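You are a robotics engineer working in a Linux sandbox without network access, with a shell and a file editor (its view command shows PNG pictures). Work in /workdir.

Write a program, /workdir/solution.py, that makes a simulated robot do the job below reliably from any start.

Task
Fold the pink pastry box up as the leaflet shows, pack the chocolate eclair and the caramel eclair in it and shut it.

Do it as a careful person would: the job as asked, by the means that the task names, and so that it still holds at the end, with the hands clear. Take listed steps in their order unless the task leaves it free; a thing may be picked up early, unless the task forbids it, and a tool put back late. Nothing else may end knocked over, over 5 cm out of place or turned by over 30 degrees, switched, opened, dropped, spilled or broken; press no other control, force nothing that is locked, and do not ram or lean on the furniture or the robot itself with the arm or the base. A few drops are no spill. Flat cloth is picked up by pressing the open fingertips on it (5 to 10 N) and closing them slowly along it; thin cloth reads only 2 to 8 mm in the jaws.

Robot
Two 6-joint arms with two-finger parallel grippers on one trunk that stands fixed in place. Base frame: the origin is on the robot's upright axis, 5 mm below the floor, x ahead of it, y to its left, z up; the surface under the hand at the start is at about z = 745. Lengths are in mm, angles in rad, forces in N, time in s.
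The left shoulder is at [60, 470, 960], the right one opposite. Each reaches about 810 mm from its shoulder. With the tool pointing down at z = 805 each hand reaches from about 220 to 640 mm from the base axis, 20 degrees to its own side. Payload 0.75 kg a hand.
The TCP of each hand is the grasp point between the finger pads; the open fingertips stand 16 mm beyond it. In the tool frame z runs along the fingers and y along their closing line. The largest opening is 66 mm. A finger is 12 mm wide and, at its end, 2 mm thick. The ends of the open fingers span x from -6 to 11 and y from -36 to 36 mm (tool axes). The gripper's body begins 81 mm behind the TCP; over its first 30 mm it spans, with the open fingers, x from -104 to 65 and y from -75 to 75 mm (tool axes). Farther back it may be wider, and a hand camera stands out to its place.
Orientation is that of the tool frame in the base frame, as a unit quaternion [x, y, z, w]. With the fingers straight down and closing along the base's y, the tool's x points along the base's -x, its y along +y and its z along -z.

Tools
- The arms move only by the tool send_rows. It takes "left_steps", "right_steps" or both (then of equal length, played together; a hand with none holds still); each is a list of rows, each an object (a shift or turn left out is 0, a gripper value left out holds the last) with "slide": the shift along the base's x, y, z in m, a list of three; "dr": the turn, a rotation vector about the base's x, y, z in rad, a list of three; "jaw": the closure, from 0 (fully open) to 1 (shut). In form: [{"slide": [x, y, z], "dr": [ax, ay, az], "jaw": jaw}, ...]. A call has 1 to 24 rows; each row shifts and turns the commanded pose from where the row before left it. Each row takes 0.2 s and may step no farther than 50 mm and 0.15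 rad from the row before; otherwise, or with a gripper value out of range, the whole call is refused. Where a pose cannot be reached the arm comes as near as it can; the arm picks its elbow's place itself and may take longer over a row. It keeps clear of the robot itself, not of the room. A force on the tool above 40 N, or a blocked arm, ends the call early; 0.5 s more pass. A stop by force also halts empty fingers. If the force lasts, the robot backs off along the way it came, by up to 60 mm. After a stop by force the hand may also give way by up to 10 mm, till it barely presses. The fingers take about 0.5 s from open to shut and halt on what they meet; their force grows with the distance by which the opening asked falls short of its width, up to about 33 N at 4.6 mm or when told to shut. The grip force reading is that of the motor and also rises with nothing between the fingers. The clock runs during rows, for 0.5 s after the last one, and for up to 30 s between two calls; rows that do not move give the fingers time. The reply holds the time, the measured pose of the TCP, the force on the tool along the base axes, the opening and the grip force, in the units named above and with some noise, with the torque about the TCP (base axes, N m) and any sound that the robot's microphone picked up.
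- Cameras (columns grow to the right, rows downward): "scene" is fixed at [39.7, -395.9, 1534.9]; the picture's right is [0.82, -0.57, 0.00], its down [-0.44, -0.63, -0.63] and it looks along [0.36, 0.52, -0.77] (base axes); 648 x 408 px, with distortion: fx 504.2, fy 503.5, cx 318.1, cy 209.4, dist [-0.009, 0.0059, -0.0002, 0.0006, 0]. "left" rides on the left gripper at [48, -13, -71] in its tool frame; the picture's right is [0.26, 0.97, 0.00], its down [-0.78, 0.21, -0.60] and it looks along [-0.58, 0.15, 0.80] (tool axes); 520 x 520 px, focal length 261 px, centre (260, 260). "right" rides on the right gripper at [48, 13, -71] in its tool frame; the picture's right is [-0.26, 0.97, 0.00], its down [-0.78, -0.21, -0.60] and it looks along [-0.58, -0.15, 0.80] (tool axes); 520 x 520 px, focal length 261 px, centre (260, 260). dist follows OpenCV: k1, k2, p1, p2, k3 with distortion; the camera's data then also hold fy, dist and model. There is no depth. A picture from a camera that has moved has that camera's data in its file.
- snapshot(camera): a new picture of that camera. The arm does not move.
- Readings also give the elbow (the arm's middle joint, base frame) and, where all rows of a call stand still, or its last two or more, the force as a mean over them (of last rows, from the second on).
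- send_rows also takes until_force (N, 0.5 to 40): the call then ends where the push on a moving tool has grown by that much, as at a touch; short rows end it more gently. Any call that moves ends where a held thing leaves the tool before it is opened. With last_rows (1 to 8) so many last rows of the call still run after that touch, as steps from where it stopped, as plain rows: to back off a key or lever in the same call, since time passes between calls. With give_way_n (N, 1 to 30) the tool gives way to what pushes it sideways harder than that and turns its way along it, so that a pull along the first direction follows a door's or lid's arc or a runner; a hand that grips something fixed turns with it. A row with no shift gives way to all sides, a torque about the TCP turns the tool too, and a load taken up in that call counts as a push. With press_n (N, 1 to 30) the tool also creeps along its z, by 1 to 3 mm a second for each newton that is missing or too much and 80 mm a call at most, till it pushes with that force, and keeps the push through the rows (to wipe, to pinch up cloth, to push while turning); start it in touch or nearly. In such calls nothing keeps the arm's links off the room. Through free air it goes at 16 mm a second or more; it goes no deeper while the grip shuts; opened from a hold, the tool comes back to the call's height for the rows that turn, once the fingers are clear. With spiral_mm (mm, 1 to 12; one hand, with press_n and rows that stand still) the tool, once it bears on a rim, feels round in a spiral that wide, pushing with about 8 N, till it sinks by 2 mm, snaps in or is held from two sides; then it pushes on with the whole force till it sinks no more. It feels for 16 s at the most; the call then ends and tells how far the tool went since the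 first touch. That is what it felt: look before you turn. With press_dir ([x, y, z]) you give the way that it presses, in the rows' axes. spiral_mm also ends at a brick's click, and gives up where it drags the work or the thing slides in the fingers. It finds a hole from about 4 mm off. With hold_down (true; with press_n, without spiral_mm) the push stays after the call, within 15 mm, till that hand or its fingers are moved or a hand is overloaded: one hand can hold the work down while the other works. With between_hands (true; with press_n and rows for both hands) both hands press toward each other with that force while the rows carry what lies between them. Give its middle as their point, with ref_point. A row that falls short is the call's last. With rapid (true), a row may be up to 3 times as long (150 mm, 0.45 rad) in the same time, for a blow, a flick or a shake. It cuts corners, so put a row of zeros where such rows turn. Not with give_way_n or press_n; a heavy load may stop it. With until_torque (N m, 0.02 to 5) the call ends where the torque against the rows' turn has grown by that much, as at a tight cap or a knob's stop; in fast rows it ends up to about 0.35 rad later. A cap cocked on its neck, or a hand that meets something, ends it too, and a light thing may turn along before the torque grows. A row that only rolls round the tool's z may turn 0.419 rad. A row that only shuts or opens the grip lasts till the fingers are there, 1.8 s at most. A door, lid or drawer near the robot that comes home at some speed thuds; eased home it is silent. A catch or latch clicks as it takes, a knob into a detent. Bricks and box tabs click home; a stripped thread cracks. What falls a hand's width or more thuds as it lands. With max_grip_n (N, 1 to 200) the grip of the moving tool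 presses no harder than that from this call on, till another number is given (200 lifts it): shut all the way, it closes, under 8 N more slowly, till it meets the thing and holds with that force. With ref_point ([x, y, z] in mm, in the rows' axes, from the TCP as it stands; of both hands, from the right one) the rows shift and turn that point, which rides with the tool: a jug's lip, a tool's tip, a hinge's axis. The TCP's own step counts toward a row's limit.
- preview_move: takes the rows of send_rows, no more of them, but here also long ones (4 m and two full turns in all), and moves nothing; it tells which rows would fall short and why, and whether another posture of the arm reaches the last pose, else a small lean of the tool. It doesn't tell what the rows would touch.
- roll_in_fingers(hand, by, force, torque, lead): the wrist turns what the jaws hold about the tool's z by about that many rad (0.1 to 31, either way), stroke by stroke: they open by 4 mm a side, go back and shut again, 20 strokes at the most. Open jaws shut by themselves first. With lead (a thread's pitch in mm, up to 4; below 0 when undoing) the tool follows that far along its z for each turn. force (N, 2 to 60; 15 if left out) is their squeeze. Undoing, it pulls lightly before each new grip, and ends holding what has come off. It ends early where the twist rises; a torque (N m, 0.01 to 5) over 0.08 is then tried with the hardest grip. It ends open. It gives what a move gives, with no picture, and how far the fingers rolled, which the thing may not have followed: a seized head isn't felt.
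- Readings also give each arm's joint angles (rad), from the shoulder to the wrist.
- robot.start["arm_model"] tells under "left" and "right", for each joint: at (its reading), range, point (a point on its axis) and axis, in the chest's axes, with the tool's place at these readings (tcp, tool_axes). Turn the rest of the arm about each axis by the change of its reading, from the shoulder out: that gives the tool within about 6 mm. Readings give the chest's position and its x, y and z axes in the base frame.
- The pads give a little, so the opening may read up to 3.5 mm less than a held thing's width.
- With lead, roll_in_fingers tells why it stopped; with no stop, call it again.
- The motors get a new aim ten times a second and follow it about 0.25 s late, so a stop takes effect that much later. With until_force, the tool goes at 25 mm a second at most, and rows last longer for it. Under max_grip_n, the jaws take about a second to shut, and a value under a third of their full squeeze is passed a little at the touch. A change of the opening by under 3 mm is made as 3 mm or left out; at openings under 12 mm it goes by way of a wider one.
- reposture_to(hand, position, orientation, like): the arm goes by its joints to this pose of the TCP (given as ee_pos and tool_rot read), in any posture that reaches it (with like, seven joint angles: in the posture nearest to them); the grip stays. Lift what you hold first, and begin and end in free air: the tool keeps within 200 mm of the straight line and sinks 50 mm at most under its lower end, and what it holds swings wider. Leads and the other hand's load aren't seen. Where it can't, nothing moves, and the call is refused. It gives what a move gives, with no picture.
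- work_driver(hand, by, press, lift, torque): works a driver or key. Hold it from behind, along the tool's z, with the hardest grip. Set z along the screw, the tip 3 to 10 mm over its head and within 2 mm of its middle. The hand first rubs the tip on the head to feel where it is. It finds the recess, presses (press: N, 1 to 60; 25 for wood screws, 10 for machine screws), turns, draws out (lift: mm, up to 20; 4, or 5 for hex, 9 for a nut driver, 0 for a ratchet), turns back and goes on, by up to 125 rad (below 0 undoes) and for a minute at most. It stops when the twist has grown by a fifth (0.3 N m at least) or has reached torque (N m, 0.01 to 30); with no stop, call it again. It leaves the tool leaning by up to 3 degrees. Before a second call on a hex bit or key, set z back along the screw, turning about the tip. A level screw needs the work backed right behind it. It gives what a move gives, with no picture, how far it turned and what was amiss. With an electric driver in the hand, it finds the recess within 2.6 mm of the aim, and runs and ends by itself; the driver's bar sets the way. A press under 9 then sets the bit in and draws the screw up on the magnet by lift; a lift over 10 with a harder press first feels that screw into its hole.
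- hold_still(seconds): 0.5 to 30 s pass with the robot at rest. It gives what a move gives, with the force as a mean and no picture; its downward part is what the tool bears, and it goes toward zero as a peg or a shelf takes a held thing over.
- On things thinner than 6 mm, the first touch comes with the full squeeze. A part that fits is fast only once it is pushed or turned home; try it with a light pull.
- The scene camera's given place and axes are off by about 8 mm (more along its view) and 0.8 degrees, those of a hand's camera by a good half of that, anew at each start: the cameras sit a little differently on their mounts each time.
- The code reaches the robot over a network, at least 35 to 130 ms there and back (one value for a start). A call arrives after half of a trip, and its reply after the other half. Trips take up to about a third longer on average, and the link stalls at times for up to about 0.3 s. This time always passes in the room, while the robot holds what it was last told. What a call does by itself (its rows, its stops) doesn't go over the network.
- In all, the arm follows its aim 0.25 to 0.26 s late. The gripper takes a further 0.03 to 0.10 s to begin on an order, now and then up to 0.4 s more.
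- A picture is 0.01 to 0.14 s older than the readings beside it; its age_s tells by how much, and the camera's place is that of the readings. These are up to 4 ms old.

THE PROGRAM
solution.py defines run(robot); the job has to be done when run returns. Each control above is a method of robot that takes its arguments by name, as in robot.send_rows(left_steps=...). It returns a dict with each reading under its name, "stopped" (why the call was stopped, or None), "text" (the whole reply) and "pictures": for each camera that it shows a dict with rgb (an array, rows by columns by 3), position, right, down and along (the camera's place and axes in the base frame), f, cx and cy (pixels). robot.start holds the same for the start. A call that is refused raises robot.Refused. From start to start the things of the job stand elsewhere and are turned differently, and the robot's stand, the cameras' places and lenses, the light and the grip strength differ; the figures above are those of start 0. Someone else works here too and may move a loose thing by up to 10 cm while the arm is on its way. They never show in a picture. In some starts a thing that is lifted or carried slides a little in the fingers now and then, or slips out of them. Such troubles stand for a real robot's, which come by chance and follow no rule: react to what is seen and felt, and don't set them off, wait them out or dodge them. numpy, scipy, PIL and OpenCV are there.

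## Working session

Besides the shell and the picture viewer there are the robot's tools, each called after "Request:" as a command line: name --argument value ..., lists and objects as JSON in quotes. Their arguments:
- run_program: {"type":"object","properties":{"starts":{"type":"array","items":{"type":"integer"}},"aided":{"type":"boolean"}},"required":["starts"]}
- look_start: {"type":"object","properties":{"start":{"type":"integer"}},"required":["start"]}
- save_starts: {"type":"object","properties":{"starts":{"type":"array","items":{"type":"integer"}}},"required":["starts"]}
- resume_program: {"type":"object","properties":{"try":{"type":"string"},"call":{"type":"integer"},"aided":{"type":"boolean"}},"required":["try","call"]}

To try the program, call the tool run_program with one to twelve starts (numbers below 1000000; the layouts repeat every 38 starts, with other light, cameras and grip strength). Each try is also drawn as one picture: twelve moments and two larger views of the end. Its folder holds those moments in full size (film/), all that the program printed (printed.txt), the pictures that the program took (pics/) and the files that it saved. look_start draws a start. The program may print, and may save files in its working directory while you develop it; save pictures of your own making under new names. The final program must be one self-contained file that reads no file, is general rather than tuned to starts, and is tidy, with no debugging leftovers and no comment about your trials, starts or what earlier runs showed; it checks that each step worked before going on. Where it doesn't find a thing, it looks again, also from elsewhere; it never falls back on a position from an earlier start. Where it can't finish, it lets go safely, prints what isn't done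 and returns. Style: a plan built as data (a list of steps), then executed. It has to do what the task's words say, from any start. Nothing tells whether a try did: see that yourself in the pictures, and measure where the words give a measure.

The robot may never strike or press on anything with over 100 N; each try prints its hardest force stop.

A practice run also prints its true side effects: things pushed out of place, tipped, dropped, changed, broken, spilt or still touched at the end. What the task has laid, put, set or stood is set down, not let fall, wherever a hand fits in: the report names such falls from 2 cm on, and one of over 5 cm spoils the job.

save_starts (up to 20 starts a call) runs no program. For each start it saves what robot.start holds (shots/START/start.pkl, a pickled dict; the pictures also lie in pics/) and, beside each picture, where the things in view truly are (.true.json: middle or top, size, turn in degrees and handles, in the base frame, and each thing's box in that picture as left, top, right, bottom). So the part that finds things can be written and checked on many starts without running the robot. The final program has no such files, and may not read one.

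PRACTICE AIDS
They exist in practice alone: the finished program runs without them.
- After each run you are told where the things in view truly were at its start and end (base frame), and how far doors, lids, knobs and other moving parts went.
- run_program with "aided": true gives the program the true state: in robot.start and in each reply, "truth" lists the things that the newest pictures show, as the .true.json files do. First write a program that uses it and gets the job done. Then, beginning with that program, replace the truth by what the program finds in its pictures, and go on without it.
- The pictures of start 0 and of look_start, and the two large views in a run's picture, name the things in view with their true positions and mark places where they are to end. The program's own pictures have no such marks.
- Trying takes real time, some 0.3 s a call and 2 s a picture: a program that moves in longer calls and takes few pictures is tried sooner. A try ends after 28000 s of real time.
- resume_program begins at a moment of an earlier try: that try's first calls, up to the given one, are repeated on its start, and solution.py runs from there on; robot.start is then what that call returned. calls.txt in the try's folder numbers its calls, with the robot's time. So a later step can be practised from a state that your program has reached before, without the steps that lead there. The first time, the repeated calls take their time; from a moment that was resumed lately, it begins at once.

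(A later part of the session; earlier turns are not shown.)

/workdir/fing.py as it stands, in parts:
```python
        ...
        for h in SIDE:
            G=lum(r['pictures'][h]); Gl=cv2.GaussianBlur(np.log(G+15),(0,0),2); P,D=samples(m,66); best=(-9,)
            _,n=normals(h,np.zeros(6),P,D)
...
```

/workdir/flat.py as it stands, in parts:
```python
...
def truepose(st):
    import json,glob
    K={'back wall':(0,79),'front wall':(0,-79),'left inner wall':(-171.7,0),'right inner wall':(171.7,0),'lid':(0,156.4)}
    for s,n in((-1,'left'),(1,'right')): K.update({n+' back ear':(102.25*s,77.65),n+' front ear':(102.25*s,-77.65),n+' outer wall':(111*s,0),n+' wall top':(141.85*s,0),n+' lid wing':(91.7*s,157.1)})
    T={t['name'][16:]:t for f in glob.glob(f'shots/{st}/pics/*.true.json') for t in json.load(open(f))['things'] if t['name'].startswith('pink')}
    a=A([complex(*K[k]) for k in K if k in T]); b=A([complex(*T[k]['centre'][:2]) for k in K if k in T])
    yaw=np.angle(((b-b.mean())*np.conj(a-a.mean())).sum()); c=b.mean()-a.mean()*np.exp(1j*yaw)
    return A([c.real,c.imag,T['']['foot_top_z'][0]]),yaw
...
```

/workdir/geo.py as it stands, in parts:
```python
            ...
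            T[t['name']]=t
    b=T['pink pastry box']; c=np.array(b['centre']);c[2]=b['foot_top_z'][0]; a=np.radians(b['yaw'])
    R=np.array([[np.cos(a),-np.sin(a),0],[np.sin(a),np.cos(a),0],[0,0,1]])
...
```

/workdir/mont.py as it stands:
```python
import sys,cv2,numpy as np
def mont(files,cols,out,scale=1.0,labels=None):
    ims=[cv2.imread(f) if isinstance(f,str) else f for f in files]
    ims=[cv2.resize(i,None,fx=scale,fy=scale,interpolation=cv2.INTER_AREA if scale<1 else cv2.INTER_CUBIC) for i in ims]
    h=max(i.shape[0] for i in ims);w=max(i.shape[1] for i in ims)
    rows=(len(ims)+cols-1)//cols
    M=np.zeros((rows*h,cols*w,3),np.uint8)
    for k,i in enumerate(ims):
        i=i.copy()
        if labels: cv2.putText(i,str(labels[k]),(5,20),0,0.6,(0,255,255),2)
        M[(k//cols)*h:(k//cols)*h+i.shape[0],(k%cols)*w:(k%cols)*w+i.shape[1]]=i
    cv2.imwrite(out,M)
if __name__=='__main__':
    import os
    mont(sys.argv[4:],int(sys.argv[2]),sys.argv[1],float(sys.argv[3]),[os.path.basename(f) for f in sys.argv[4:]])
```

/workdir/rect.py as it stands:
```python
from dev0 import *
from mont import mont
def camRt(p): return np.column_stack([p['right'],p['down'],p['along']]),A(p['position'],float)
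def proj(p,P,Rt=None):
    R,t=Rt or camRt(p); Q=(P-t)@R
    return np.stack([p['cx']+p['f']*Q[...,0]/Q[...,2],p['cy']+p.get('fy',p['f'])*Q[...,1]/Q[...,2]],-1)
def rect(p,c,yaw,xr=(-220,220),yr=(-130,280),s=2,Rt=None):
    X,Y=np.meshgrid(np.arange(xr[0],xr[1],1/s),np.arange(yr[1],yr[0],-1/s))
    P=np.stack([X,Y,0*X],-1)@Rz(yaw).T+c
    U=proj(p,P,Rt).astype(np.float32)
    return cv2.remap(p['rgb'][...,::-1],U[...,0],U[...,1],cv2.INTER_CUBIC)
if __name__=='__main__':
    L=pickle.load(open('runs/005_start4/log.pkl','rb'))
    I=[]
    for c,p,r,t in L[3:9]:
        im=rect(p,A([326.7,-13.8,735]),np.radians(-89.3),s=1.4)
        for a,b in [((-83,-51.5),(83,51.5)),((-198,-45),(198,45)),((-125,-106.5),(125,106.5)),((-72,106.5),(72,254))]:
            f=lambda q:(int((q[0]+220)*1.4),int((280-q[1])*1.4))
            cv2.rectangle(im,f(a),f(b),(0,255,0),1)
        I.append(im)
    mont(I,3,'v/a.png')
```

```bash
cd /workdir; mkdir -p src
cat > src/a_kin.py <<'E'
"""Fold the pastry box, pack both eclairs and shut it. Lengths are in mm, angles in rad unless named otherwise."""
import cv2
import numpy as np
from scipy.ndimage import map_coordinates
from scipy.optimize import least_squares
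from scipy.spatial.transform import Rotation

# ---------------------------------------------------------------- geometry

HANDS = ("left", "right")
SIDE = {"left": 1, "right": -1}
OTHER = {"left": "right", "right": "left"}


def vec(*values):
    return np.array(values, float)


def unit(v):
    v = np.asarray(v, float)
    return v / np.linalg.norm(v, axis=-1, keepdims=True)


def rot(v):
    return cv2.Rodrigues(np.asarray(v, float))[0]


def rotvec(R):
    return Rotation.from_matrix(R).as_rotvec()


def rot_y(a):
    return rot((0, a, 0))


def rot_z(a):
    return rot((0, 0, a))


def pose(p=(0, 0, 0), R=np.eye(3)):
    T = np.eye(4)
    T[:3, :3], T[:3, 3] = R, p
    return T


def nudge(x):
    return pose(x[:3], rot(x[3:6]))


def inv(T):
    return pose(-T[:3, :3].T @ T[:3, 3], T[:3, :3].T)


def apply(T, points):
    return np.asarray(points, float) @ T[:3, :3].T + T[:3, 3]


def difference(A, B):
    """Shift and turn that lead from pose B to pose A."""
    return np.r_[A[:3, 3] - B[:3, 3], rotvec(A[:3, :3] @ B[:3, :3].T)]


def blend(A, B, t):
    d = difference(B, A) * t
    return pose(A[:3, 3] + d[:3], rot(d[3:]) @ A[:3, :3])


def yaw_of(T):
    return np.arctan2(T[1, 0], T[0, 0])


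def wrap(a):
    return (a + np.pi) % (2 * np.pi) - np.pi


def axes_from(z, x):
    z = unit(z)
    x = unit(np.asarray(x, float) - z * np.dot(x, z))
    return np.column_stack([x, np.cross(z, x), z])


# ---------------------------------------------------------------- arms

JOINT_LOW = vec(-3.054, -1.815, 0.035, -3.054, -1.832, -3.054)
JOINT_HIGH = vec(3.054, 1.2217, 3.106, 3.054, 2.199, 3.054)
UPPER_ARM, ELBOW_CRANK, FOREARM, WRIST_TO_TCP = 305.85, 0.19595, 300.0, 199.7
TIP = pose((3.2, 0, 16.3))
OPEN = 66.0


def shoulder(hand):
    return vec(60, 470 * SIDE[hand], 960)


def links(hand, q):
    """Elbow, wrist and TCP pose of the nominal arm."""
    m = -SIDE[hand]
    waist = rot_z(m * q[0])
    elbow = shoulder(hand) + waist @ rot_y(q[1] + ELBOW_CRANK)[:, 2] * UPPER_ARM
    fore = waist @ rot_y(q[1] + q[2])
    wrist = elbow + fore[:, 2] * FOREARM
    R = fore @ rot_z(m * q[3]) @ rot_y(q[4]) @ rot_z(m * q[5])
    return elbow, wrist, pose(wrist + R[:, 2] * WRIST_TO_TCP, R)


def forward(hand, q):
    return links(hand, q)[2]


def inverse(hand, T):
    """Joint angles of the nominal arm for a TCP pose, or None beyond its reach."""
    m = -SIDE[hand]
    w = T[:3, 3] - T[:3, 2] * WRIST_TO_TCP - shoulder(hand)
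    d = np.linalg.norm(w)
    if d >= UPPER_ARM + FOREARM:
        return None
    azimuth = np.arctan2(w[1], w[0])
    lean = np.arctan2(np.hypot(w[0], w[1]), w[2]) - np.arccos((UPPER_ARM**2 + d * d - FOREARM**2) / (2 * UPPER_ARM * d))
    bend = np.arccos((d * d - UPPER_ARM**2 - FOREARM**2) / (2 * UPPER_ARM * FOREARM))
    M = (rot_z(azimuth) @ rot_y(lean + bend)).T @ T[:3, :3]
    return vec(m * azimuth, lean - ELBOW_CRANK, bend + ELBOW_CRANK, m * np.arctan2(M[1, 2], M[0, 2]),
               np.arccos(np.clip(M[2, 2], -1, 1)), m * np.arctan2(M[2, 1], -M[2, 0]))


def joint_lines(hand, q):
    """A point on each joint's axis, and the axis."""
    m = -SIDE[hand]
    elbow, wrist, T = links(hand, q)
    waist = rot_z(m * q[0])
    fore = waist @ rot_y(q[1] + q[2])
    points = np.array([shoulder(hand), shoulder(hand), elbow, wrist, wrist, wrist])
    return points, np.array([(0, 0, m), waist[:, 1], waist[:, 1], m * fore[:, 2],
                             (fore @ rot_z(m * q[3]))[:, 1], m * T[:3, 2]])


def weight_torques(hand, q):
    """Rough torques (N m) that the arm's own weight puts on its joints."""
    elbow, wrist, T = links(hand, q)
    points, axes = joint_lines(hand, q)
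    torques = np.zeros(6)
    for newtons, centre, joints in ((7.8, 0.3 * points[0] + 0.7 * elbow, 2), (7.4, 0.45 * elbow + 0.55 * wrist, 3),
                                    (7.4, wrist + T[:3, :3] @ (-12, 0, 75), 6)):
        torques[:joints] += (np.cross(centre - points, (0, 0, -newtons)) * axes).sum(1)[:joints] / 1000
    return torques


def nominal_mount(hand):
    s = SIDE[hand]
    return pose((49.3, -12 * s, -71.2), axes_from((-0.577, 0.1525 * s, 0.802), (0.256 * s, 0.967, 0)))


class Arm:
    """One arm's calibration: it relates joint readings to where the fingertips truly are."""

    def __init__(self, hand):
        self.hand = hand
        self.offsets = np.zeros(6)
        self.base = np.eye(4)
        self.mount = nominal_mount(hand)
        self.friction = vec(2.5, 19, 6, 2, 2.5, 3) / 1000
        self.sag = vec(0, 2, 1, 10, 10, 0) / 1000
        self.bias = np.zeros(6)

    def tip(self, q):
        return self.base @ forward(self.hand, q + self.offsets) @ TIP

    def camera(self, q):
        return self.base @ forward(self.hand, q + self.offsets) @ self.mount

    def joints(self, tip, margin=0.03):
        """Joint readings that put the fingertips at a pose, or None if there are none."""
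        q = inverse(self.hand, inv(self.base) @ tip @ inv(TIP))
        if q is None:
            return None
        q = q - self.offsets
        inside = (q > JOINT_LOW + margin).all() and (q < JOINT_HIGH - margin).all()
        return q if inside and q[2] > 0.35 else None
E
cat > mkcal.py <<'E'
# cached calibration from the big data set (dev only)
import pickle,sys
from flat import truepose
exec(open('src/a_kin.py').read())
out=pickle.load(open('flat.pkl','rb')); m,C=pickle.load(open('fing.pkl','rb')); cal={}
np.set_printoptions(suppress=True,linewidth=200)
for (st,h),res in out.items():
    c,yaw=truepose(st); B=pose(c,rot_z(yaw)); cm=C[2*st+(h=='right')]+[-2.1,0,1.35,0,0,0]; M0=nominal_mount(h)
    D=[(inverse(h,pose(r[h+'_ee_pos'],Rotation.from_quat(r[h+'_tool_rot']).as_matrix())),pose(o[0][1],o[0][0]),np.linalg.cholesky(np.linalg.inv(np.linalg.inv(o[1])+np.diag([.3**2]*3+[.001**2]*3))).T) for o,r in res if o and o[2]>110 and o[3]<.2]
    a=Arm(h); M=pose(M0[:3,3]+cm[:3],rot(cm[3:])@M0[:3,:3])
    def f(x):
        a.offsets=x[:6]; a.base=B@nudge(x[6:12])@inv(B); a.mount=TIP@nudge(x[12:])@inv(TIP)@M
        return np.r_[np.ravel([W@difference(inv(B)@a.camera(q),T) for q,T,W in D]),x/np.r_[[.05]*6,[10]*3,[.02]*3,[.1]*3,[.002]*3]]
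    s=least_squares(f,np.zeros(18),loss='soft_l1',x_scale='jac'); f(s.x); print(st,h,s.x.round(3),np.mean(s.fun**2).round(2))
    cal[st,h]=dict(offsets=a.offsets,base=a.base,mount=a.mount); cal[st]=B
pickle.dump(cal,open('cal.pkl','wb'))
E
python3 mkcal.py
```

```text
4 left [-0.008  0.001 -0.006  0.039 -0.02   0.034 -2.693 -3.613  0.724 -0.004 -0.001  0.005  0.067 -0.04  -0.001  0.001  0.001  0.   ] 0.91
4 right [ 0.017 -0.003 -0.    -0.045 -0.015  0.011 -0.272 -2.766 -1.837 -0.005 -0.004 -0.003  0.098  0.026 -0.009 -0.001  0.    -0.   ] 0.28
7 left [ 0.015  0.004  0.009 -0.051 -0.016  0.022  1.356  0.94   1.597  0.004  0.003 -0.003  0.071  0.001 -0.034  0.001  0.    -0.   ] 0.75
7 right [-0.008 -0.003 -0.008  0.029  0.002  0.018  1.846 -2.109 -2.083 -0.007 -0.001 -0.004  0.053  0.012 -0.039 -0.    -0.002  0.   ] 0.57
36 left [ 0.016  0.002 -0.007 -0.061  0.014  0.006  2.161  0.637 -3.019 -0.005  0.006 -0.001  0.131 -0.019 -0.023  0.     0.001  0.   ] 0.98
36 right [-0.011 -0.009 -0.005  0.043 -0.005  0.022  3.677 -2.956 -3.33  -0.012 -0.003 -0.004  0.144  0.046 -0.144 -0.     0.001 -0.   ] 3.55
```

```bash
cd /workdir; cat > src/c_rig.py <<'E'


# ---------------------------------------------------------------- motion

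class Failure(Exception):
    """A step could not be done."""


class Rig:
    """Moves the fingertips of both hands along true poses, making up for the joints' friction."""

    def __init__(self, robot):
        self.robot = robot
        self.reply = robot.start
        self.arms = {hand: Arm(hand) for hand in HANDS}
        self.aim = {hand: self.joints(hand) for hand in HANDS}
        self.command = {hand: forward(hand, self.aim[hand]) for hand in HANDS}
        self.drag = {hand: np.zeros(6) for hand in HANDS}
        self.trim = {hand: np.zeros(6) for hand in HANDS}
        self.sounds = []

    def note(self, reply):
        self.reply = reply
        self.sounds += [str(value) for key, value in reply.items() if "sound" in key or "heard" in key]

    def joints(self, hand):
        listed = np.delete(self.reply[hand + "_joint angles"], 2)
        read = pose(self.reply[hand + "_ee_pos"], Rotation.from_quat(self.reply[hand + "_tool_rot"]).as_matrix())
        points, axes = joint_lines(hand, listed)
        weights = vec(1, 1, 1, 100, 100, 100)
        J = np.hstack([np.cross(axes, read[:3, 3] - points), axes]).T * weights[:, None]
        miss = difference(read, forward(hand, listed)) * weights
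        return listed + np.linalg.solve(J.T @ J + 900 * np.eye(6), J.T @ miss)

    def tip(self, hand):
        return self.arms[hand].tip(self.joints(hand))

    def goal(self, hand):
        return self.arms[hand].tip(self.aim[hand])

    def gap(self, hand):
        return self.reply[hand + "_finger_gap"]

    def anchor(self, hand):
        """Gives the arm an absolute command, so that the rows that follow start from a known pose."""
        q = self.joints(hand)
        T = forward(hand, q)
        self.note(self.robot.reposture_to(hand=hand, position=T[:3, 3].tolist(), like=np.insert(q, 2, 0).tolist(),
                                          orientation=Rotation.from_matrix(T[:3, :3]).as_quat().tolist()))
        self.aim[hand], self.command[hand], self.drag[hand] = q, T, np.zeros(6)

    def row(self, hand, q):
        arm = self.arms[hand]
        self.drag[hand] = np.clip(self.drag[hand] + (q - self.aim[hand]) / 0.001, -1, 1)
        T = forward(hand, q + arm.friction * self.drag[hand] - arm.sag * weight_torques(hand, q) + arm.bias + self.trim[hand])
        step = difference(T, self.command[hand])
        step /= max(1, np.linalg.norm(step[:3]) / 49, np.linalg.norm(step[3:]) / 0.148)
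        old = self.command[hand]
        self.aim[hand], self.command[hand] = q, pose(old[:3, 3] + step[:3], rot(step[3:]) @ old[:3, :3])
        return {"slide": (step[:3] / 1000).tolist(), "dr": step[3:].tolist()}

    def play(self, paths, gaps=None, **options):
        """Plays one joint vector a row for each hand; gaps holds each hand's opening, one for all rows or one a row."""
        count = max(len(path) for path in paths.values())
        for first in range(0, count, 24):
            steps = {}
            for hand, path in paths.items():
                rows = steps[hand + "_steps"] = []
                for i in range(first, min(first + 24, count)):
                    rows.append(self.row(hand, path[min(i, len(path) - 1)]))
                    if gaps and gaps.get(hand) is not None:
                        gap = np.atleast_1d(gaps[hand])
                        rows[-1]["jaw"] = float(np.clip(1 - gap[min(i, len(gap) - 1)] / OPEN, 0, 1))
            self.note(self.robot.send_rows(**steps, **options))
            if self.reply["stopped"]:
                raise Failure("a move was stopped: " + str(self.reply["stopped"]))

    def line(self, hand, poses, speed, count=None):
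        """Joint vectors along straight lines through the poses, at a speed in mm a second."""
        poses = [self.goal(hand)] + list(poses)
        lengths = [difference(b, a) for a, b in zip(poses, poses[1:])]
        turn = min(0.12, 0.04 + speed / 1000)
        marks = np.cumsum([0] + [max(np.linalg.norm(d[:3]) / (0.2 * speed), np.linalg.norm(d[3:]) / turn, 1e-6) for d in lengths])
        path = []
        for s in np.linspace(0, marks[-1], (count or int(np.ceil(marks[-1]))) + 1)[1:]:
            k = min(np.searchsorted(marks, s), len(marks) - 1)
            T = blend(poses[k - 1], poses[k], (s - marks[k - 1]) / (marks[k] - marks[k - 1]))
            path.append(self.arms[hand].joints(T))
            if path[-1] is None:
                raise Failure(f"the {hand} hand cannot reach {T[:3, 3].round()}")
        return path

    def move(self, targets, speed=100, gaps=None):
        """Moves each hand through its poses; they start and arrive together."""
        count = max(len(self.line(hand, poses, speed)) for hand, poses in targets.items())
        self.play({hand: self.line(hand, poses, speed, count) for hand, poses in targets.items()}, gaps)

    def swing(self, targets, gaps=None):
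        """Moves each arm by its joints to the given joint vector."""
        count = 1
        for hand, q in targets.items():
            poses = [forward(hand, p) for p in np.linspace(self.aim[hand], q, 13)]
            steps = np.array([difference(b, a) for a, b in zip(poses, poses[1:])]) * 12
            count = max(count, np.linalg.norm(steps[:, :3], axis=1).max() / 30, np.linalg.norm(steps[:, 3:], axis=1).max() / 0.135,
                        np.abs(q - self.aim[hand]).max() / 0.2)
        self.play({hand: np.linspace(self.aim[hand], q, int(np.ceil(count)) + 1)[1:] for hand, q in targets.items()}, gaps)

    def wait(self, rows=2, gaps=None, **options):
        self.play({hand: [self.aim[hand]] * rows for hand in (gaps or HANDS)}, gaps, **options)
E
cat > dev.py <<'E'
# dev helpers: loads the source parts, adds truth printing
import glob,pickle,sys,os,time
for _f in sorted(glob.glob('/workdir/src/*.py')): exec(compile(open(_f).read(),_f,'exec'))
np.set_printoptions(suppress=True,linewidth=200,precision=2)
deg=np.radians
SHORT={'front wall':'F','back wall':'B','lid':'lid','tuck flap':'flap'}
for _n in('left','right'): SHORT.update({_n+' front ear':_n[0]+'fe',_n+' back ear':_n[0]+'be',_n+' outer wall':_n[0]+'o',_n+' wall top':_n[0]+'t',_n+' inner wall':_n[0]+'i',_n+' lid wing':_n[0]+'w'})
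def tangles(r): return {SHORT[t['name'][16:]]:t['now'] for t in r.get('truth') or [] if t['name'][16:] in SHORT}
def tbox(r):
    for t in r.get('truth') or []:
        if t['name']=='pink pastry box': return t
class Dev:
    def __init__(s,robot,st):
        sys.stdout=open('out.txt','w',buffering=1)
        s.rig=Rig(robot); cal=pickle.load(open('/workdir/cal.pkl','rb')); s.B=cal[st]; s.log=[]
        for h in HANDS: vars(s.rig.arms[h]).update(cal[st,h])
    def show(s,tag='',hands=HANDS):
        g=s.rig; r=g.reply; o=f"{tag} t={r['time_s']:.0f}"
        for h in ([hands] if isinstance(hands,str) else hands):
            p=(inv(s.B)@g.tip(h))[:3,3]; e=p-(inv(s.B)@g.goal(h))[:3,3]
            o+=f" {h[0]}{p.round(1)} e{e.round(1)} F{(s.B[:3,:3].T@r[h+'_ft_force']).round(0)} g{g.gap(h):.0f}"
        b=tbox(r)
        if b: o+=f" box{apply(inv(s.B),b['centre']).round(0)} {b['yaw']:.0f}/{b['tilt']:.0f} "+' '.join(f'{k}={v:.0f}' for k,v in sorted(tangles(r).items()) if abs(v)>0)
        print(' '.join(o.split()).replace('. ',' ').replace('.]',']').replace('[ ','['),*g.sounds); g.sounds=[]
    def snap(s,*cams):
        for c in cams or ('scene',):
            r=s.rig.robot.snapshot(camera=c); s.log.append((c,r['pictures'][c],{k:v for k,v in s.rig.reply.items() if k!='pictures'},r.get('truth')))
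    def save(s): pickle.dump(s.log,open('log.pkl','wb'))
    def T(s,p,R): return s.B@pose(p,R)
    def go(s,h,P,R,speed=60,gap=None,tag=None):
        P=np.atleast_2d(P); Rs=R if isinstance(R,list) else [R]*len(P)
        s.rig.move({h:[s.T(p,r) for p,r in zip(P,Rs)]},speed,{h:gap})
        if tag is not None: s.show(tag,h)
    def swing(s,h,p,R,gap=None):
        q=s.rig.arms[h].joints(s.T(p,R)); assert q is not None,(h,p,inverse(h,s.T(p,R)@inv(TIP)))
        s.rig.swing({h:q},{h:gap}); s.show('swing',h)
    def rebox(s):
        b=tbox(s.rig.reply); s.B=pose([*b['centre'][:2],s.B[2,3]],rot_z(deg(b['yaw'])))
E
cat > solution.py <<'E'
import sys; sys.path.insert(0,'/workdir')
from dev import *
def run(robot):
    d=Dev(robot,4); g=d.rig
    for h in HANDS: g.anchor(h); d.show('anchor',h)
    Rr=axes_from((-0.5,0.2,-1),(1,0,0))
    d.swing('right',(30,0,60),Rr,0)
    for z in(20,10,6,4,2,0,-2,-4): d.go('right',(30,0,z),Rr,tag=f'z{z}')
    Rl=axes_from((0.6,0.35,-1),(0,1,0))
    d.swing('left',(-50,-118,60),Rl,0)
    for z in(20,6,3,1,-1): d.go('left',(-50,-118,z),Rl,tag=f'z{z}')
    d.snap('left','scene')
    for y in(-114,-110,-107): d.go('left',(-50,y,0),Rl,20,tag=f'y{y}')
    for a in(5,10,15,20,30,45,60,75,90,105,120):
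        r=np.interp(a,[0,15,30,45],[55,52,46,42])
        d.go('left',(-50,-51.5-r*np.cos(deg(a)),r*np.sin(deg(a))),Rl,30,tag=f'a{a}')
        if a in(20,60,120): d.snap('left','scene')
    for a in(105,90,75,60,45,30):
        d.go('left',(-50,-51.5-r*np.cos(deg(a)),r*np.sin(deg(a))),Rl,30,tag=f'a{a}')
    g.wait(20); d.show(); d.snap('right','scene'); print(g.reply['text'])
    d.save()
E
```

```text
(no output)
```

Request:
run_program --starts '[4]' --aided true

```text
start 4: the program crashed; ended at 18 s after 13 calls; force stops 1, the hardest at 40 N; side effects: none; picture: runs/007_start4/film.png
truly, at the start (base frame, mm): pink pastry box middle [327.0, -14.0, 733.0], turned -89.0 degrees; chocolate eclair middle [484.0, -293.0, 748.0], turned -145.0 degrees; pink pastry box inside top [331.0, -14.0, 735.0], turned -89.0 degrees; caramel eclair middle [437.0, -232.0, 748.0], turned -141.0 degrees; white eclair tray middle [460.0, -262.0, 736.0], turned 127.0 degrees; pink pastry box front wall middle [248.0, -15.0, 733.0], turned to 0.0 degrees (shut 90.0, open 0.0); pink pastry box left front ear middle [248.0, 88.0, 733.0], turned to -0.0 degrees (shut 90.0, open 0.0); pink pastry box left outer wall middle [325.0, 97.0, 733.0], turned to -0.0 degrees (shut 90.0, open 0.0); pink pastry box right inner wall middle [329.0, -185.0, 733.0], turned to -0.0 degrees (shut 90.0, open 0.0); pink pastry box back wall middle [406.0, -13.0, 733.0], turned to -0.0 degrees (shut 90.0, open 0.0); pink pastry box left wall top middle [325.0, 128.0, 733.0], turned to -0.0 degrees (shut 90.0, open 0.0); pink pastry box right front ear middle [250.0, -117.0, 733.0], turned to -0.0 degrees (shut 90.0, open 0.0); pink pastry box right wall top middle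 [328.0, -155.0, 733.0], turned to -0.0 degrees (shut 90.0, open 0.0); pink pastry box right outer wall middle [328.0, -125.0, 733.0], turned to -0.0 degrees (shut 90.0, open 0.0); pink pastry box left back ear middle [403.0, 90.0, 733.0], turned to 0.0 degrees (shut 90.0, open 0.0); pink pastry box left inner wall middle [325.0, 158.0, 733.0], turned to -0.0 degrees (shut 90.0, open 0.0)
truly, at the end (base frame, mm): pink pastry box middle [328.0, -3.0, 733.0], turned -89.0 degrees; chocolate eclair middle [484.0, -293.0, 748.0], turned -145.0 degrees; pink pastry box inside top [332.0, -3.0, 735.0], turned -89.0 degrees; caramel eclair middle [437.0, -232.0, 748.0], turned -141.0 degrees; pink pastry box right outer wall middle [329.0, -114.0, 733.0], turned to 0.1 degrees (shut 90.0, open 0.0); pink pastry box front wall middle [249.0, -4.0, 733.0], turned to 0.1 degrees (shut 90.0, open 0.0); pink pastry box back wall middle [407.0, -2.0, 733.0], turned to 0.0 degrees (shut 90.0, open 0.0); pink pastry box right front ear middle [251.0, -106.0, 733.0], turned to 0.1 degrees (shut 90.0, open 0.0); pink pastry box right wall top middle [330.0, -145.0, 733.0], turned to 0.0 degrees (shut 90.0, open 0.0); pink pastry box right back ear middle [407.0, -104.0, 733.0], turned to 0.1 degrees (shut 90.0, open 0.0); pink pastry box right inner wall middle [330.0, -175.0, 733.0], turned to 0.0 degrees (shut 90.0, open 0.0); pink pastry box left outer wall middle [326.0, 108.0, 733.0], turned to 0.1 degrees (shut 90.0, open 0.0); pink pastry box left front ear middle [249.0, 98.0, 733.0], turned to 0.1 degrees (shut 90.0, open 0.0); pink pastry box left back ear middle [404.0, 100.0, 733.0], turned to 0.0 degrees (shut 90.0, open 0.0); pink pastry box lid middle [484.0, -1.0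, 733.0], turned to -0.0 degrees (shut 90.0, open 0.0); pink pastry box right lid wing middle [486.0, -93.0, 733.0], turned to 0.0 degrees (shut 90.0, open 0.0)
truly, parts that move: pink pastry box front wall turns from 90 (shut) to 0 (open) degrees: 0 at the start, 0 to 0.1 on the way, 0.1 at the end; pink pastry box left front ear turns from 90 (shut) to 0 (open) degrees: -0 at the start, -0 to 0.1 on the way, 0.1 at the end; pink pastry box left outer wall turns from 90 (shut) to 0 (open) degrees: -0 at the start, -0 to 0.1 on the way, 0.1 at the end; pink pastry box right inner wall turns from 90 (shut) to 0 (open) degrees: -0 at the start, -0 to -0 on the way, 0 at the end; pink pastry box back wall turns from 90 (shut) to 0 (open) degrees: -0 at the start, -0 to -0 on the way, 0 at the end; pink pastry box left wall top turns from 90 (shut) to 0 (open) degrees: -0 at the start, -0 to -0 on the way, -0 at the end; pink pastry box right front ear turns from 90 (shut) to 0 (open) degrees: -0 at the start, -0 to 0.1 on the way, 0.1 at the end; pink pastry box right wall top turns from 90 (shut) to 0 (open) degrees: -0 at the start, -0 to -0 on the way, 0 at the end
Traceback (most recent call last):
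  File "solution.py", line 10, in run
    d.swing('left',(-50,-118,60),Rl,0)
    ~~~~~~~^^^^^^^^^^^^^^^^^^^^^^^^^^^
  File "/workdir/dev.py", line 36, in swing
    s.rig.swing({h:q},{h:gap}); s.show('swing',h)
    ~~~~~~~~~~~^^^^^^^^^^^^^^^
  File "/workdir/src/c_rig.py", line 106, in swing
    self.play({hand: np.linspace(self.aim[hand], q, int(np.ceil(count)) + 1)[1:] for hand, q in targets.items()}, gaps)
    ~~~~~~~~~^^^^^^^^^^^^^^^^^^^^^^^^^^^^^^^^^^^^^^^^^^^^^^^^^^^^^^^^^^^^^^^^^^^^^^^^^^^^^^^^^^^^^^^^^^^^^^^^^^^^^^^^^^
  File "/workdir/src/c_rig.py", line 76, in play
    raise Failure("a move was stopped: " + str(self.reply["stopped"]))
dev.Failure: a move was stopped: stopped in row 4 (right hand): the force on the tool passed its limit at 40 N (the readings are from after the stop) (hand on the other arm); the commanded pose is now the measured one
```

```bash
cd /workdir; cat > last.sh <<'E'
ls -d /workdir/runs/* | tail -1
E
cat $(sh last.sh)/out.txt | head -48
```

```text
anchor t=1 l[-23.1 -43.1 316.4] e[-0.2 0.1 -3.2] F[0 0 1] g66 box[0 0 1] -89/0
anchor t=2 r[305.1 82.5 295.5] e[-0.1 0 -0.4] F[0 -1 2] g66 box[0 0 1] -89/0
swing t=5 r[32.1 -0.9 55.3] e[2.1 -0.9 -4.7] F[-0 1 2] g0 box[0 0 1] -89/0
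z20 t=6 r[32.5 -1.5 15.7] e[2.5 -1.5 -4.3] F[3 -2 3] g0 box[0 0 1] -89/0
z10 t=7 r[32.4 -1.8 5.9] e[2.4 -1.8 -4.1] F[4 -3 5] g0 box[-1 0 1] -89/0
z6 t=8 r[29.9 -0.2 5.5] e[-0.1 -0.2 -0.5] F[7 -4 10] g0 box[-3 1 1] -89/0
z4 t=9 r[28.7 0.5 5.4] e[-1.3 0.5 1.4] F[6 -4 11] g0 box[-4 2 1] -89/0
z2 t=10 r[27.9 1.2 5.4] e[-2.1 1.2 3.4] F[5 -6 13] g0 box[-5 2 1] -89/0
z0 t=10 r[27 1.9 5.3] e[-3 1.9 5.3] F[8 -6 16] g0 box[-6 3 1] -90/0
z-2 t=11 r[26 2.4 5.4] e[-4 2.4 7.4] F[8 -5 17] g0 box[-7 4 1] -90/0
z-4 t=12 r[25.5 2.7 5.4] e[-4.5 2.7 9.4] F[8 -5 18] g0 box[-7 4 1] -90/0
```

```bash
cd /workdir; cat > gm.py <<'E'
from dev import *
from mont import mont
cal=pickle.load(open('cal.pkl','rb')); L=pickle.load(open('runs/005_start4/log.pkl','rb'))
class R: start=L[0][2]
g=Rig(R)
for h in HANDS: vars(g.arms[h]).update(cal[4,h])
I=[]
for k,plane in((9,'y'),(15,'y'),(17,'x')):
    c,p,r,t=L[k]; g.reply=r; C=g.arms['left'].camera(g.joints('left')); T=g.tip('right')
    U,V=np.meshgrid(np.arange(-140,110,.4),np.arange(-240,20,.4))
    P=np.stack([U,0*U,V],-1) if plane=='x' else np.stack([0*U,U,V],-1)
    Q=apply(inv(C)@T,P); print(apply(inv(T),C[:3,3])); uv=(259.5+261*Q[...,:2]/Q[...,2:]).astype(np.float32)
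    im=cv2.remap((255*(p['rgb'][...,::-1]/255.)**.5).astype(np.uint8),uv[...,0],uv[...,1],cv2.INTER_CUBIC)
    for a in range(-140,110,20):
        for b in range(-240,20,20): cv2.circle(im,(int((a+140)*2.5),int((b+240)*2.5)),3 if a%100==0 or b%100==0 else 1,(0,255,0),-1)
    I.append(im)
mont(I,3,'v/a.png')
# platform edge: triangulate as a line parallel to y from the scene pictures
E
python3 gm.py
```

```text
[-221.94   -7.51  -63.55]
[219.77   9.76 -76.08]
[-10.72 218.82 -69.13]
```

View /workdir/v/a.png

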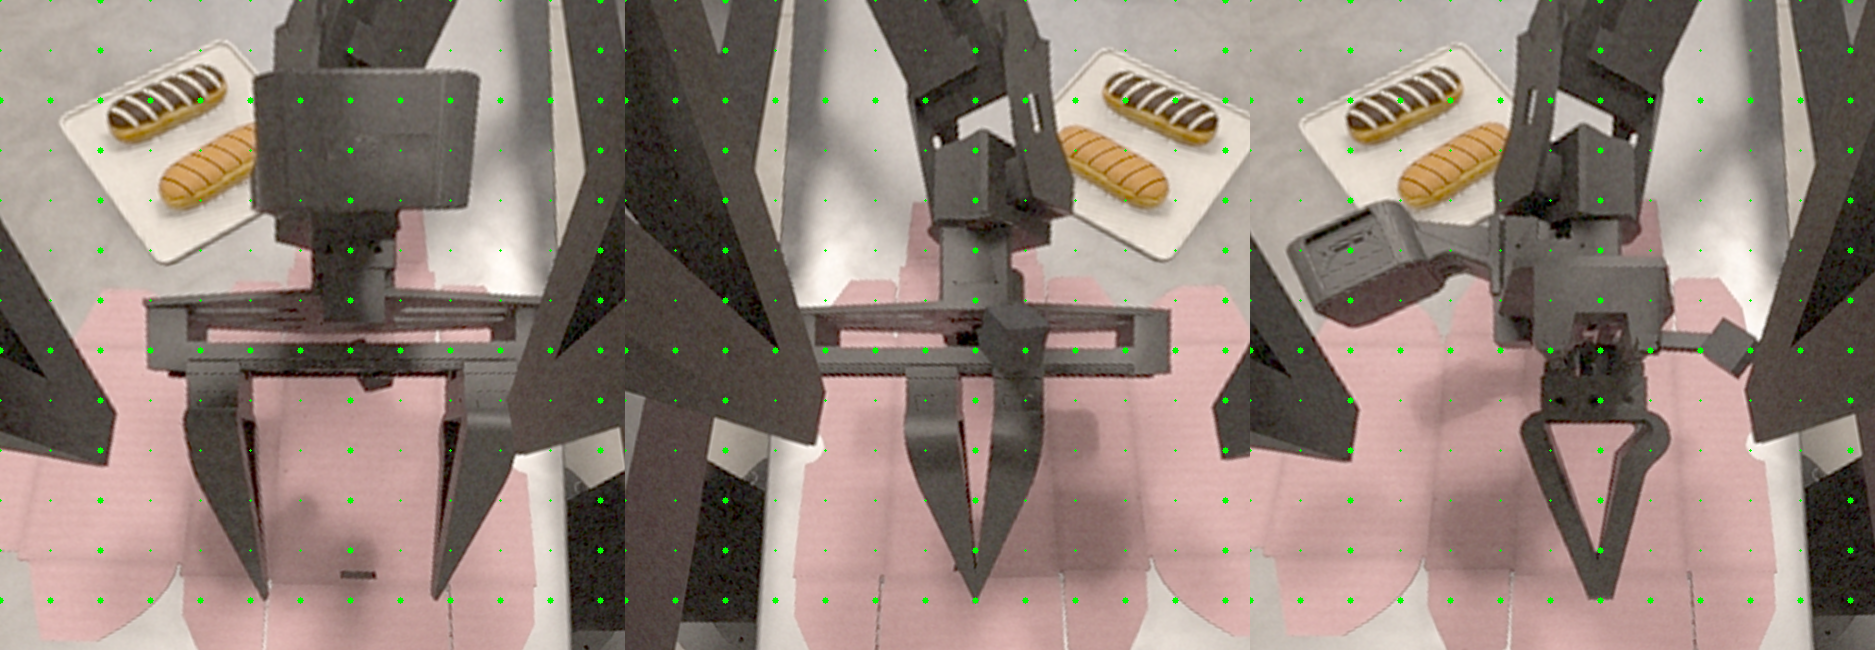

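```bash
cd /workdir; python3 - <<'E'
from dev import *
M=np.zeros((3,3));b=np.zeros(3)
for s,u in[(15,(251,75)),(2,(165,125)),(16,(200,98)),(3,(219,44)),(0,(116,100)),(19,(160,106))]:
    p=pickle.load(open(f'shots/{s}/start.pkl','rb'))['pictures']['scene']
    d=unit(p['along']+p['right']*(u[0]-p['cx'])/p['f']+p['down']*(u[1]-p['cy'])/p['f']); N=np.eye(3)-np.outer(d,d); M+=N; b+=N@p['position']
print(np.linalg.solve(M,b))
# top-down maps of all layouts
from mont import mont
from rect import proj
import json
I=[]
for s in range(38):
    r=pickle.load(open(f'shots/{s}/start.pkl','rb')); p=r['pictures']['scene']
    z=[t for f in glob.glob(f'shots/{s}/pics/*.true.json') for t in json.load(open(f))['things'] if t['name']=='pink pastry box'][0]['foot_top_z'][0]
    Y,X=np.meshgrid(np.arange(650,-600,-4.5),np.arange(800,50,-4.5)); U=proj(p,np.stack([X,Y,0*X+z],-1)).astype(np.float32)
    im=cv2.remap(p['rgb'][...,::-1],U[...,0],U[...,1],cv2.INTER_LINEAR)
    f=lambda x,y:(int((650-y)/4.5),int((800-x)/4.5))
    cv2.line(im,f(140,650),f(140,-600),(0,255,0));cv2.line(im,f(140,0),f(800,0),(0,255,0));cv2.circle(im,f(60,-470),int(700/4.5),(255,255,0));cv2.circle(im,f(60,470),int(700/4.5),(255,255,0))
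    I.append(im)
mont(I,7,'v/a.png',1,list(range(38)))
E
```

```text
[173.37 597.11 834.89]
```

View /workdir/v/a.png

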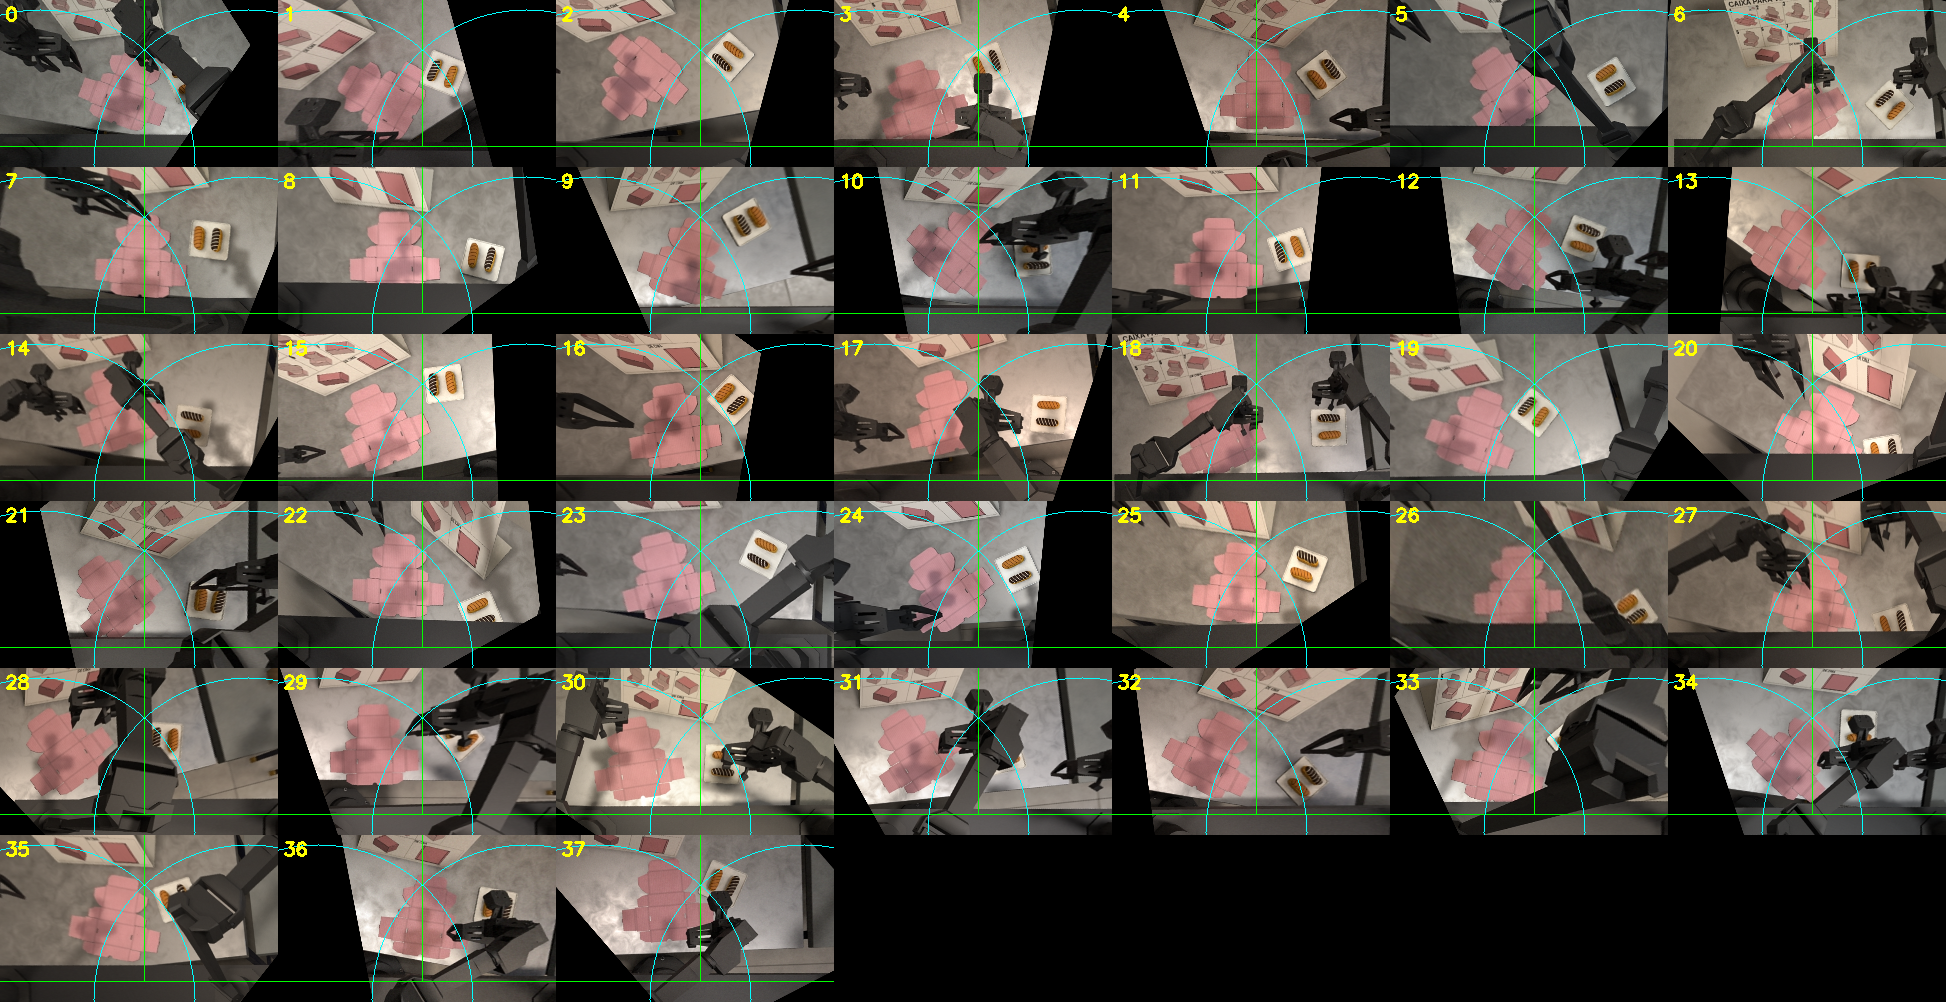

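```bash
cd /workdir
cat > src/b_shape.py <<'E'


# ---------------------------------------------------------------- clearances

def block(x, y, z):
    return np.array([(a, b, c) for a in x for b in y for c in z], float)


class Solid:
    """A convex part, given as its faces' planes and as points along its edges."""

    def __init__(self, corners, step=9.0):
        hull = ConvexHull(corners)
        self.corners = corners
        self.planes = np.unique(hull.equations.round(4), axis=0)
        edges = {tuple(sorted((face[i - 1], face[i]))) for face in hull.simplices for i in range(3)}
        self.points = np.unique(np.vstack([
            np.linspace(corners[a], corners[b], 2 + int(np.linalg.norm(corners[a] - corners[b]) / step)) for a, b in edges]), axis=0)

    def distance(self, points):
        return (points @ self.planes[:, :3].T + self.planes[:, 3]).max(-1)


FINGER = np.vstack([block((-5, 5), (0, 2), (0,)), block((-23, 15), (5, 22), (-50,)),
                    block((-30, 27), (6, 26), (-65,)), block((-22, 18), (6, 26), (-92,))])
FINGERS = {side: Solid(FINGER * (1, side, 1), 5.0) for side in (-1, 1)}
HAND_BODY = {hand: [Solid(block(*extent), 14.0) for extent in (
    ((-20, 20), (-76, 76), (-120, -92)), ((18, 63), (-12 * SIDE[hand] - 13, -12 * SIDE[hand] + 13), (-113, -87)),
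    ((-117, -58), (-31, 31), (-155, -107)), ((-60, 20), (-22, 22), (-160, -105)), ((-32, 32), (-32, 32), (-240, -150)))]
    for hand in HANDS}
STAND = Solid(block((-250, 175), (-605, 605), (795, 837)), 2000)


def hand_parts(hand, T, gap):
    """The fingers and then the body of a hand, each with its pose."""
    return ([(FINGERS[side], T @ pose((0, side * gap / 2, 0))) for side in (-1, 1)]
            + [(solid, T) for solid in HAND_BODY[hand]])


def points_of(parts):
    return np.vstack([apply(T, solid.points) for solid, T in parts])


def distance_to(parts, points):
    return np.min([solid.distance(apply(inv(T), points)) for solid, T in parts], axis=0)


def hands_apart(a, b):
    return min(distance_to(a, points_of(b)).min(), distance_to(b, points_of(a)).min())
E
sed -i 's/^from scipy.spatial.transform/from scipy.spatial import ConvexHull\nfrom scipy.spatial.transform/' src/a_kin.py
cat >> dev.py <<'E'
_play=Rig.play
def play(g,paths,gaps=None,**kw):
    n=max(map(len,paths.values())); c=[]
    for i in sorted({*range(0,n,2),n-1}):
        P={}
        for h in HANDS:
            gp=np.atleast_1d(g.gap(h) if (gaps or {}).get(h) is None else gaps[h])
            P[h]=hand_parts(h,g.arms[h].tip(paths[h][min(i,len(paths[h])-1)] if h in paths else g.aim[h]),gp[min(i,len(gp)-1)])
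        body=np.vstack([points_of(P[h][2:]) for h in HANDS])
        c.append((hands_apart(*P.values()),STAND.distance(body).min(),body[:,2].min()-getattr(g,'ztab',735)))
    c=np.min(c,0)
    if c.min()<6: print('  CLEAR hands/stand/table',c.round(0))
    _play(g,paths,gaps,**kw)
Rig.play=play
def tool(az,tilt,x):
    "fingers point along azimuth az (deg, box frame), tilted from the vertical; x = rough direction of the camera side"
    return axes_from((np.cos(deg(az))*np.sin(deg(tilt)),np.sin(deg(az))*np.sin(deg(tilt)),-np.cos(deg(tilt))),x)
E
cat > fake.py <<'E'
# dry run of solution.py on an ideal robot
import sys,pickle,runpy
from dev import *
class Fake:
    class Refused(Exception): pass
    def __init__(s,start):
        s.start=start; s.r=dict(start); s.T={h:pose(start[h+'_ee_pos'],Rotation.from_quat(start[h+'_tool_rot']).as_matrix()) for h in HANDS}
    def out(s):
        for h in HANDS: s.r.update({h+'_ee_pos':s.T[h][:3,3],h+'_tool_rot':Rotation.from_matrix(s.T[h][:3,:3]).as_quat(),h+'_joint angles':np.insert(inverse(h,s.T[h]),2,0)})
        return dict(s.r)
    def send_rows(s,**k):
        for h in HANDS:
            for r in k.get(h+'_steps',[]):
                s.T[h]=pose(s.T[h][:3,3]+1000*np.array(r['slide']),rot(r['dr'])@s.T[h][:3,:3])
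                if 'jaw' in r: s.r[h+'_finger_gap']=66*(1-r['jaw'])
        s.r['time_s']+=.5+.2*len(k.get('left_steps') or k['right_steps']); return s.out()
    def reposture_to(s,**k): return s.out()
    def snapshot(s,camera): return {'pictures':s.start['pictures']}
import os; os.makedirs('/tmp/f',exist_ok=True); st=pickle.load(open(f'shots/{sys.argv[1]}/start.pkl','rb')); os.chdir('/tmp/f')
try: runpy.run_path('/workdir/solution.py')['run'](Fake(st))
finally:
    sys.stdout=sys.__stdout__; L=open('out.txt').read().split('\n'); print(*[a+' before '+b[:40] for a,b in zip(L,L[1:]) if 'CLEAR' in a],sep='\n')
E
sed -i 's/self.sag = vec(0, 2, 1, 10, 10, 0)/self.sag = vec(0, 4, 1, 10, 10, 0)/' src/a_kin.py
sed -i 's/Rr=axes_from((-0.5,0.2,-1),(1,0,0))/Rr=tool(180,35,(0,1,0))/; s/Rl=axes_from((0.6,0.35,-1),(0,1,0))/Rl=tool(20,40,(0,-1,0))/; s/(20,10,6,4,2,0,-2,-4)/(20,10,6,4,2,0)/' solution.py; python3 fake.py 4
```

```text
Traceback (most recent call last):
  File "/workdir/fake.py", line 20, in <module>
    try: runpy.run_path('/workdir/solution.py')['run'](Fake(st))
         ~~~~~~~~~~~~~~~~~~~~~~~~~~~~~~~~~~~~~~~~~~~~~^^^^^^^^^^
  File "/workdir/solution.py", line 7, in run
    d.swing('right',(30,0,60),Rr,0)
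    ~~~~~~~^^^^^^^^^^^^^^^^^^^^^^^^
  File "/workdir/dev.py", line 35, in swing
    q=s.rig.arms[h].joints(s.T(p,R)); assert q is not None,(h,p,inverse(h,s.T(p,R)@inv(TIP)))
                                             ^^^^^^^^^^^^^
AssertionError: ('right', (30, 0, 60), array([0.85, 0.52, 1.88, 1.02, 0.47, 3.11]))
```

```bash
cd /workdir; sed -i 's/Rr=tool(180,35,(0,1,0))/Rr=tool(180,35,(0,-1,0))/' solution.py; python3 fake.py 4
```

```text
Traceback (most recent call last):
  File "/workdir/fake.py", line 20, in <module>
    try: runpy.run_path('/workdir/solution.py')['run'](Fake(st))
         ~~~~~~~~~~~~~~~~~~~~~~~~~~~~~~~~~~~~~~~~~~~~~^^^^^^^^^^
  File "/workdir/solution.py", line 10, in run
    d.swing('left',(-50,-118,60),Rl,0)
    ~~~~~~~^^^^^^^^^^^^^^^^^^^^^^^^^^^
  File "/workdir/dev.py", line 35, in swing
    q=s.rig.arms[h].joints(s.T(p,R)); assert q is not None,(h,p,inverse(h,s.T(p,R)@inv(TIP)))
                                             ^^^^^^^^^^^^^
AssertionError: ('left', (-50, -118, 60), array([ 1.25,  0.38,  2.22, -2.99,  0.16, -1.96]))
```

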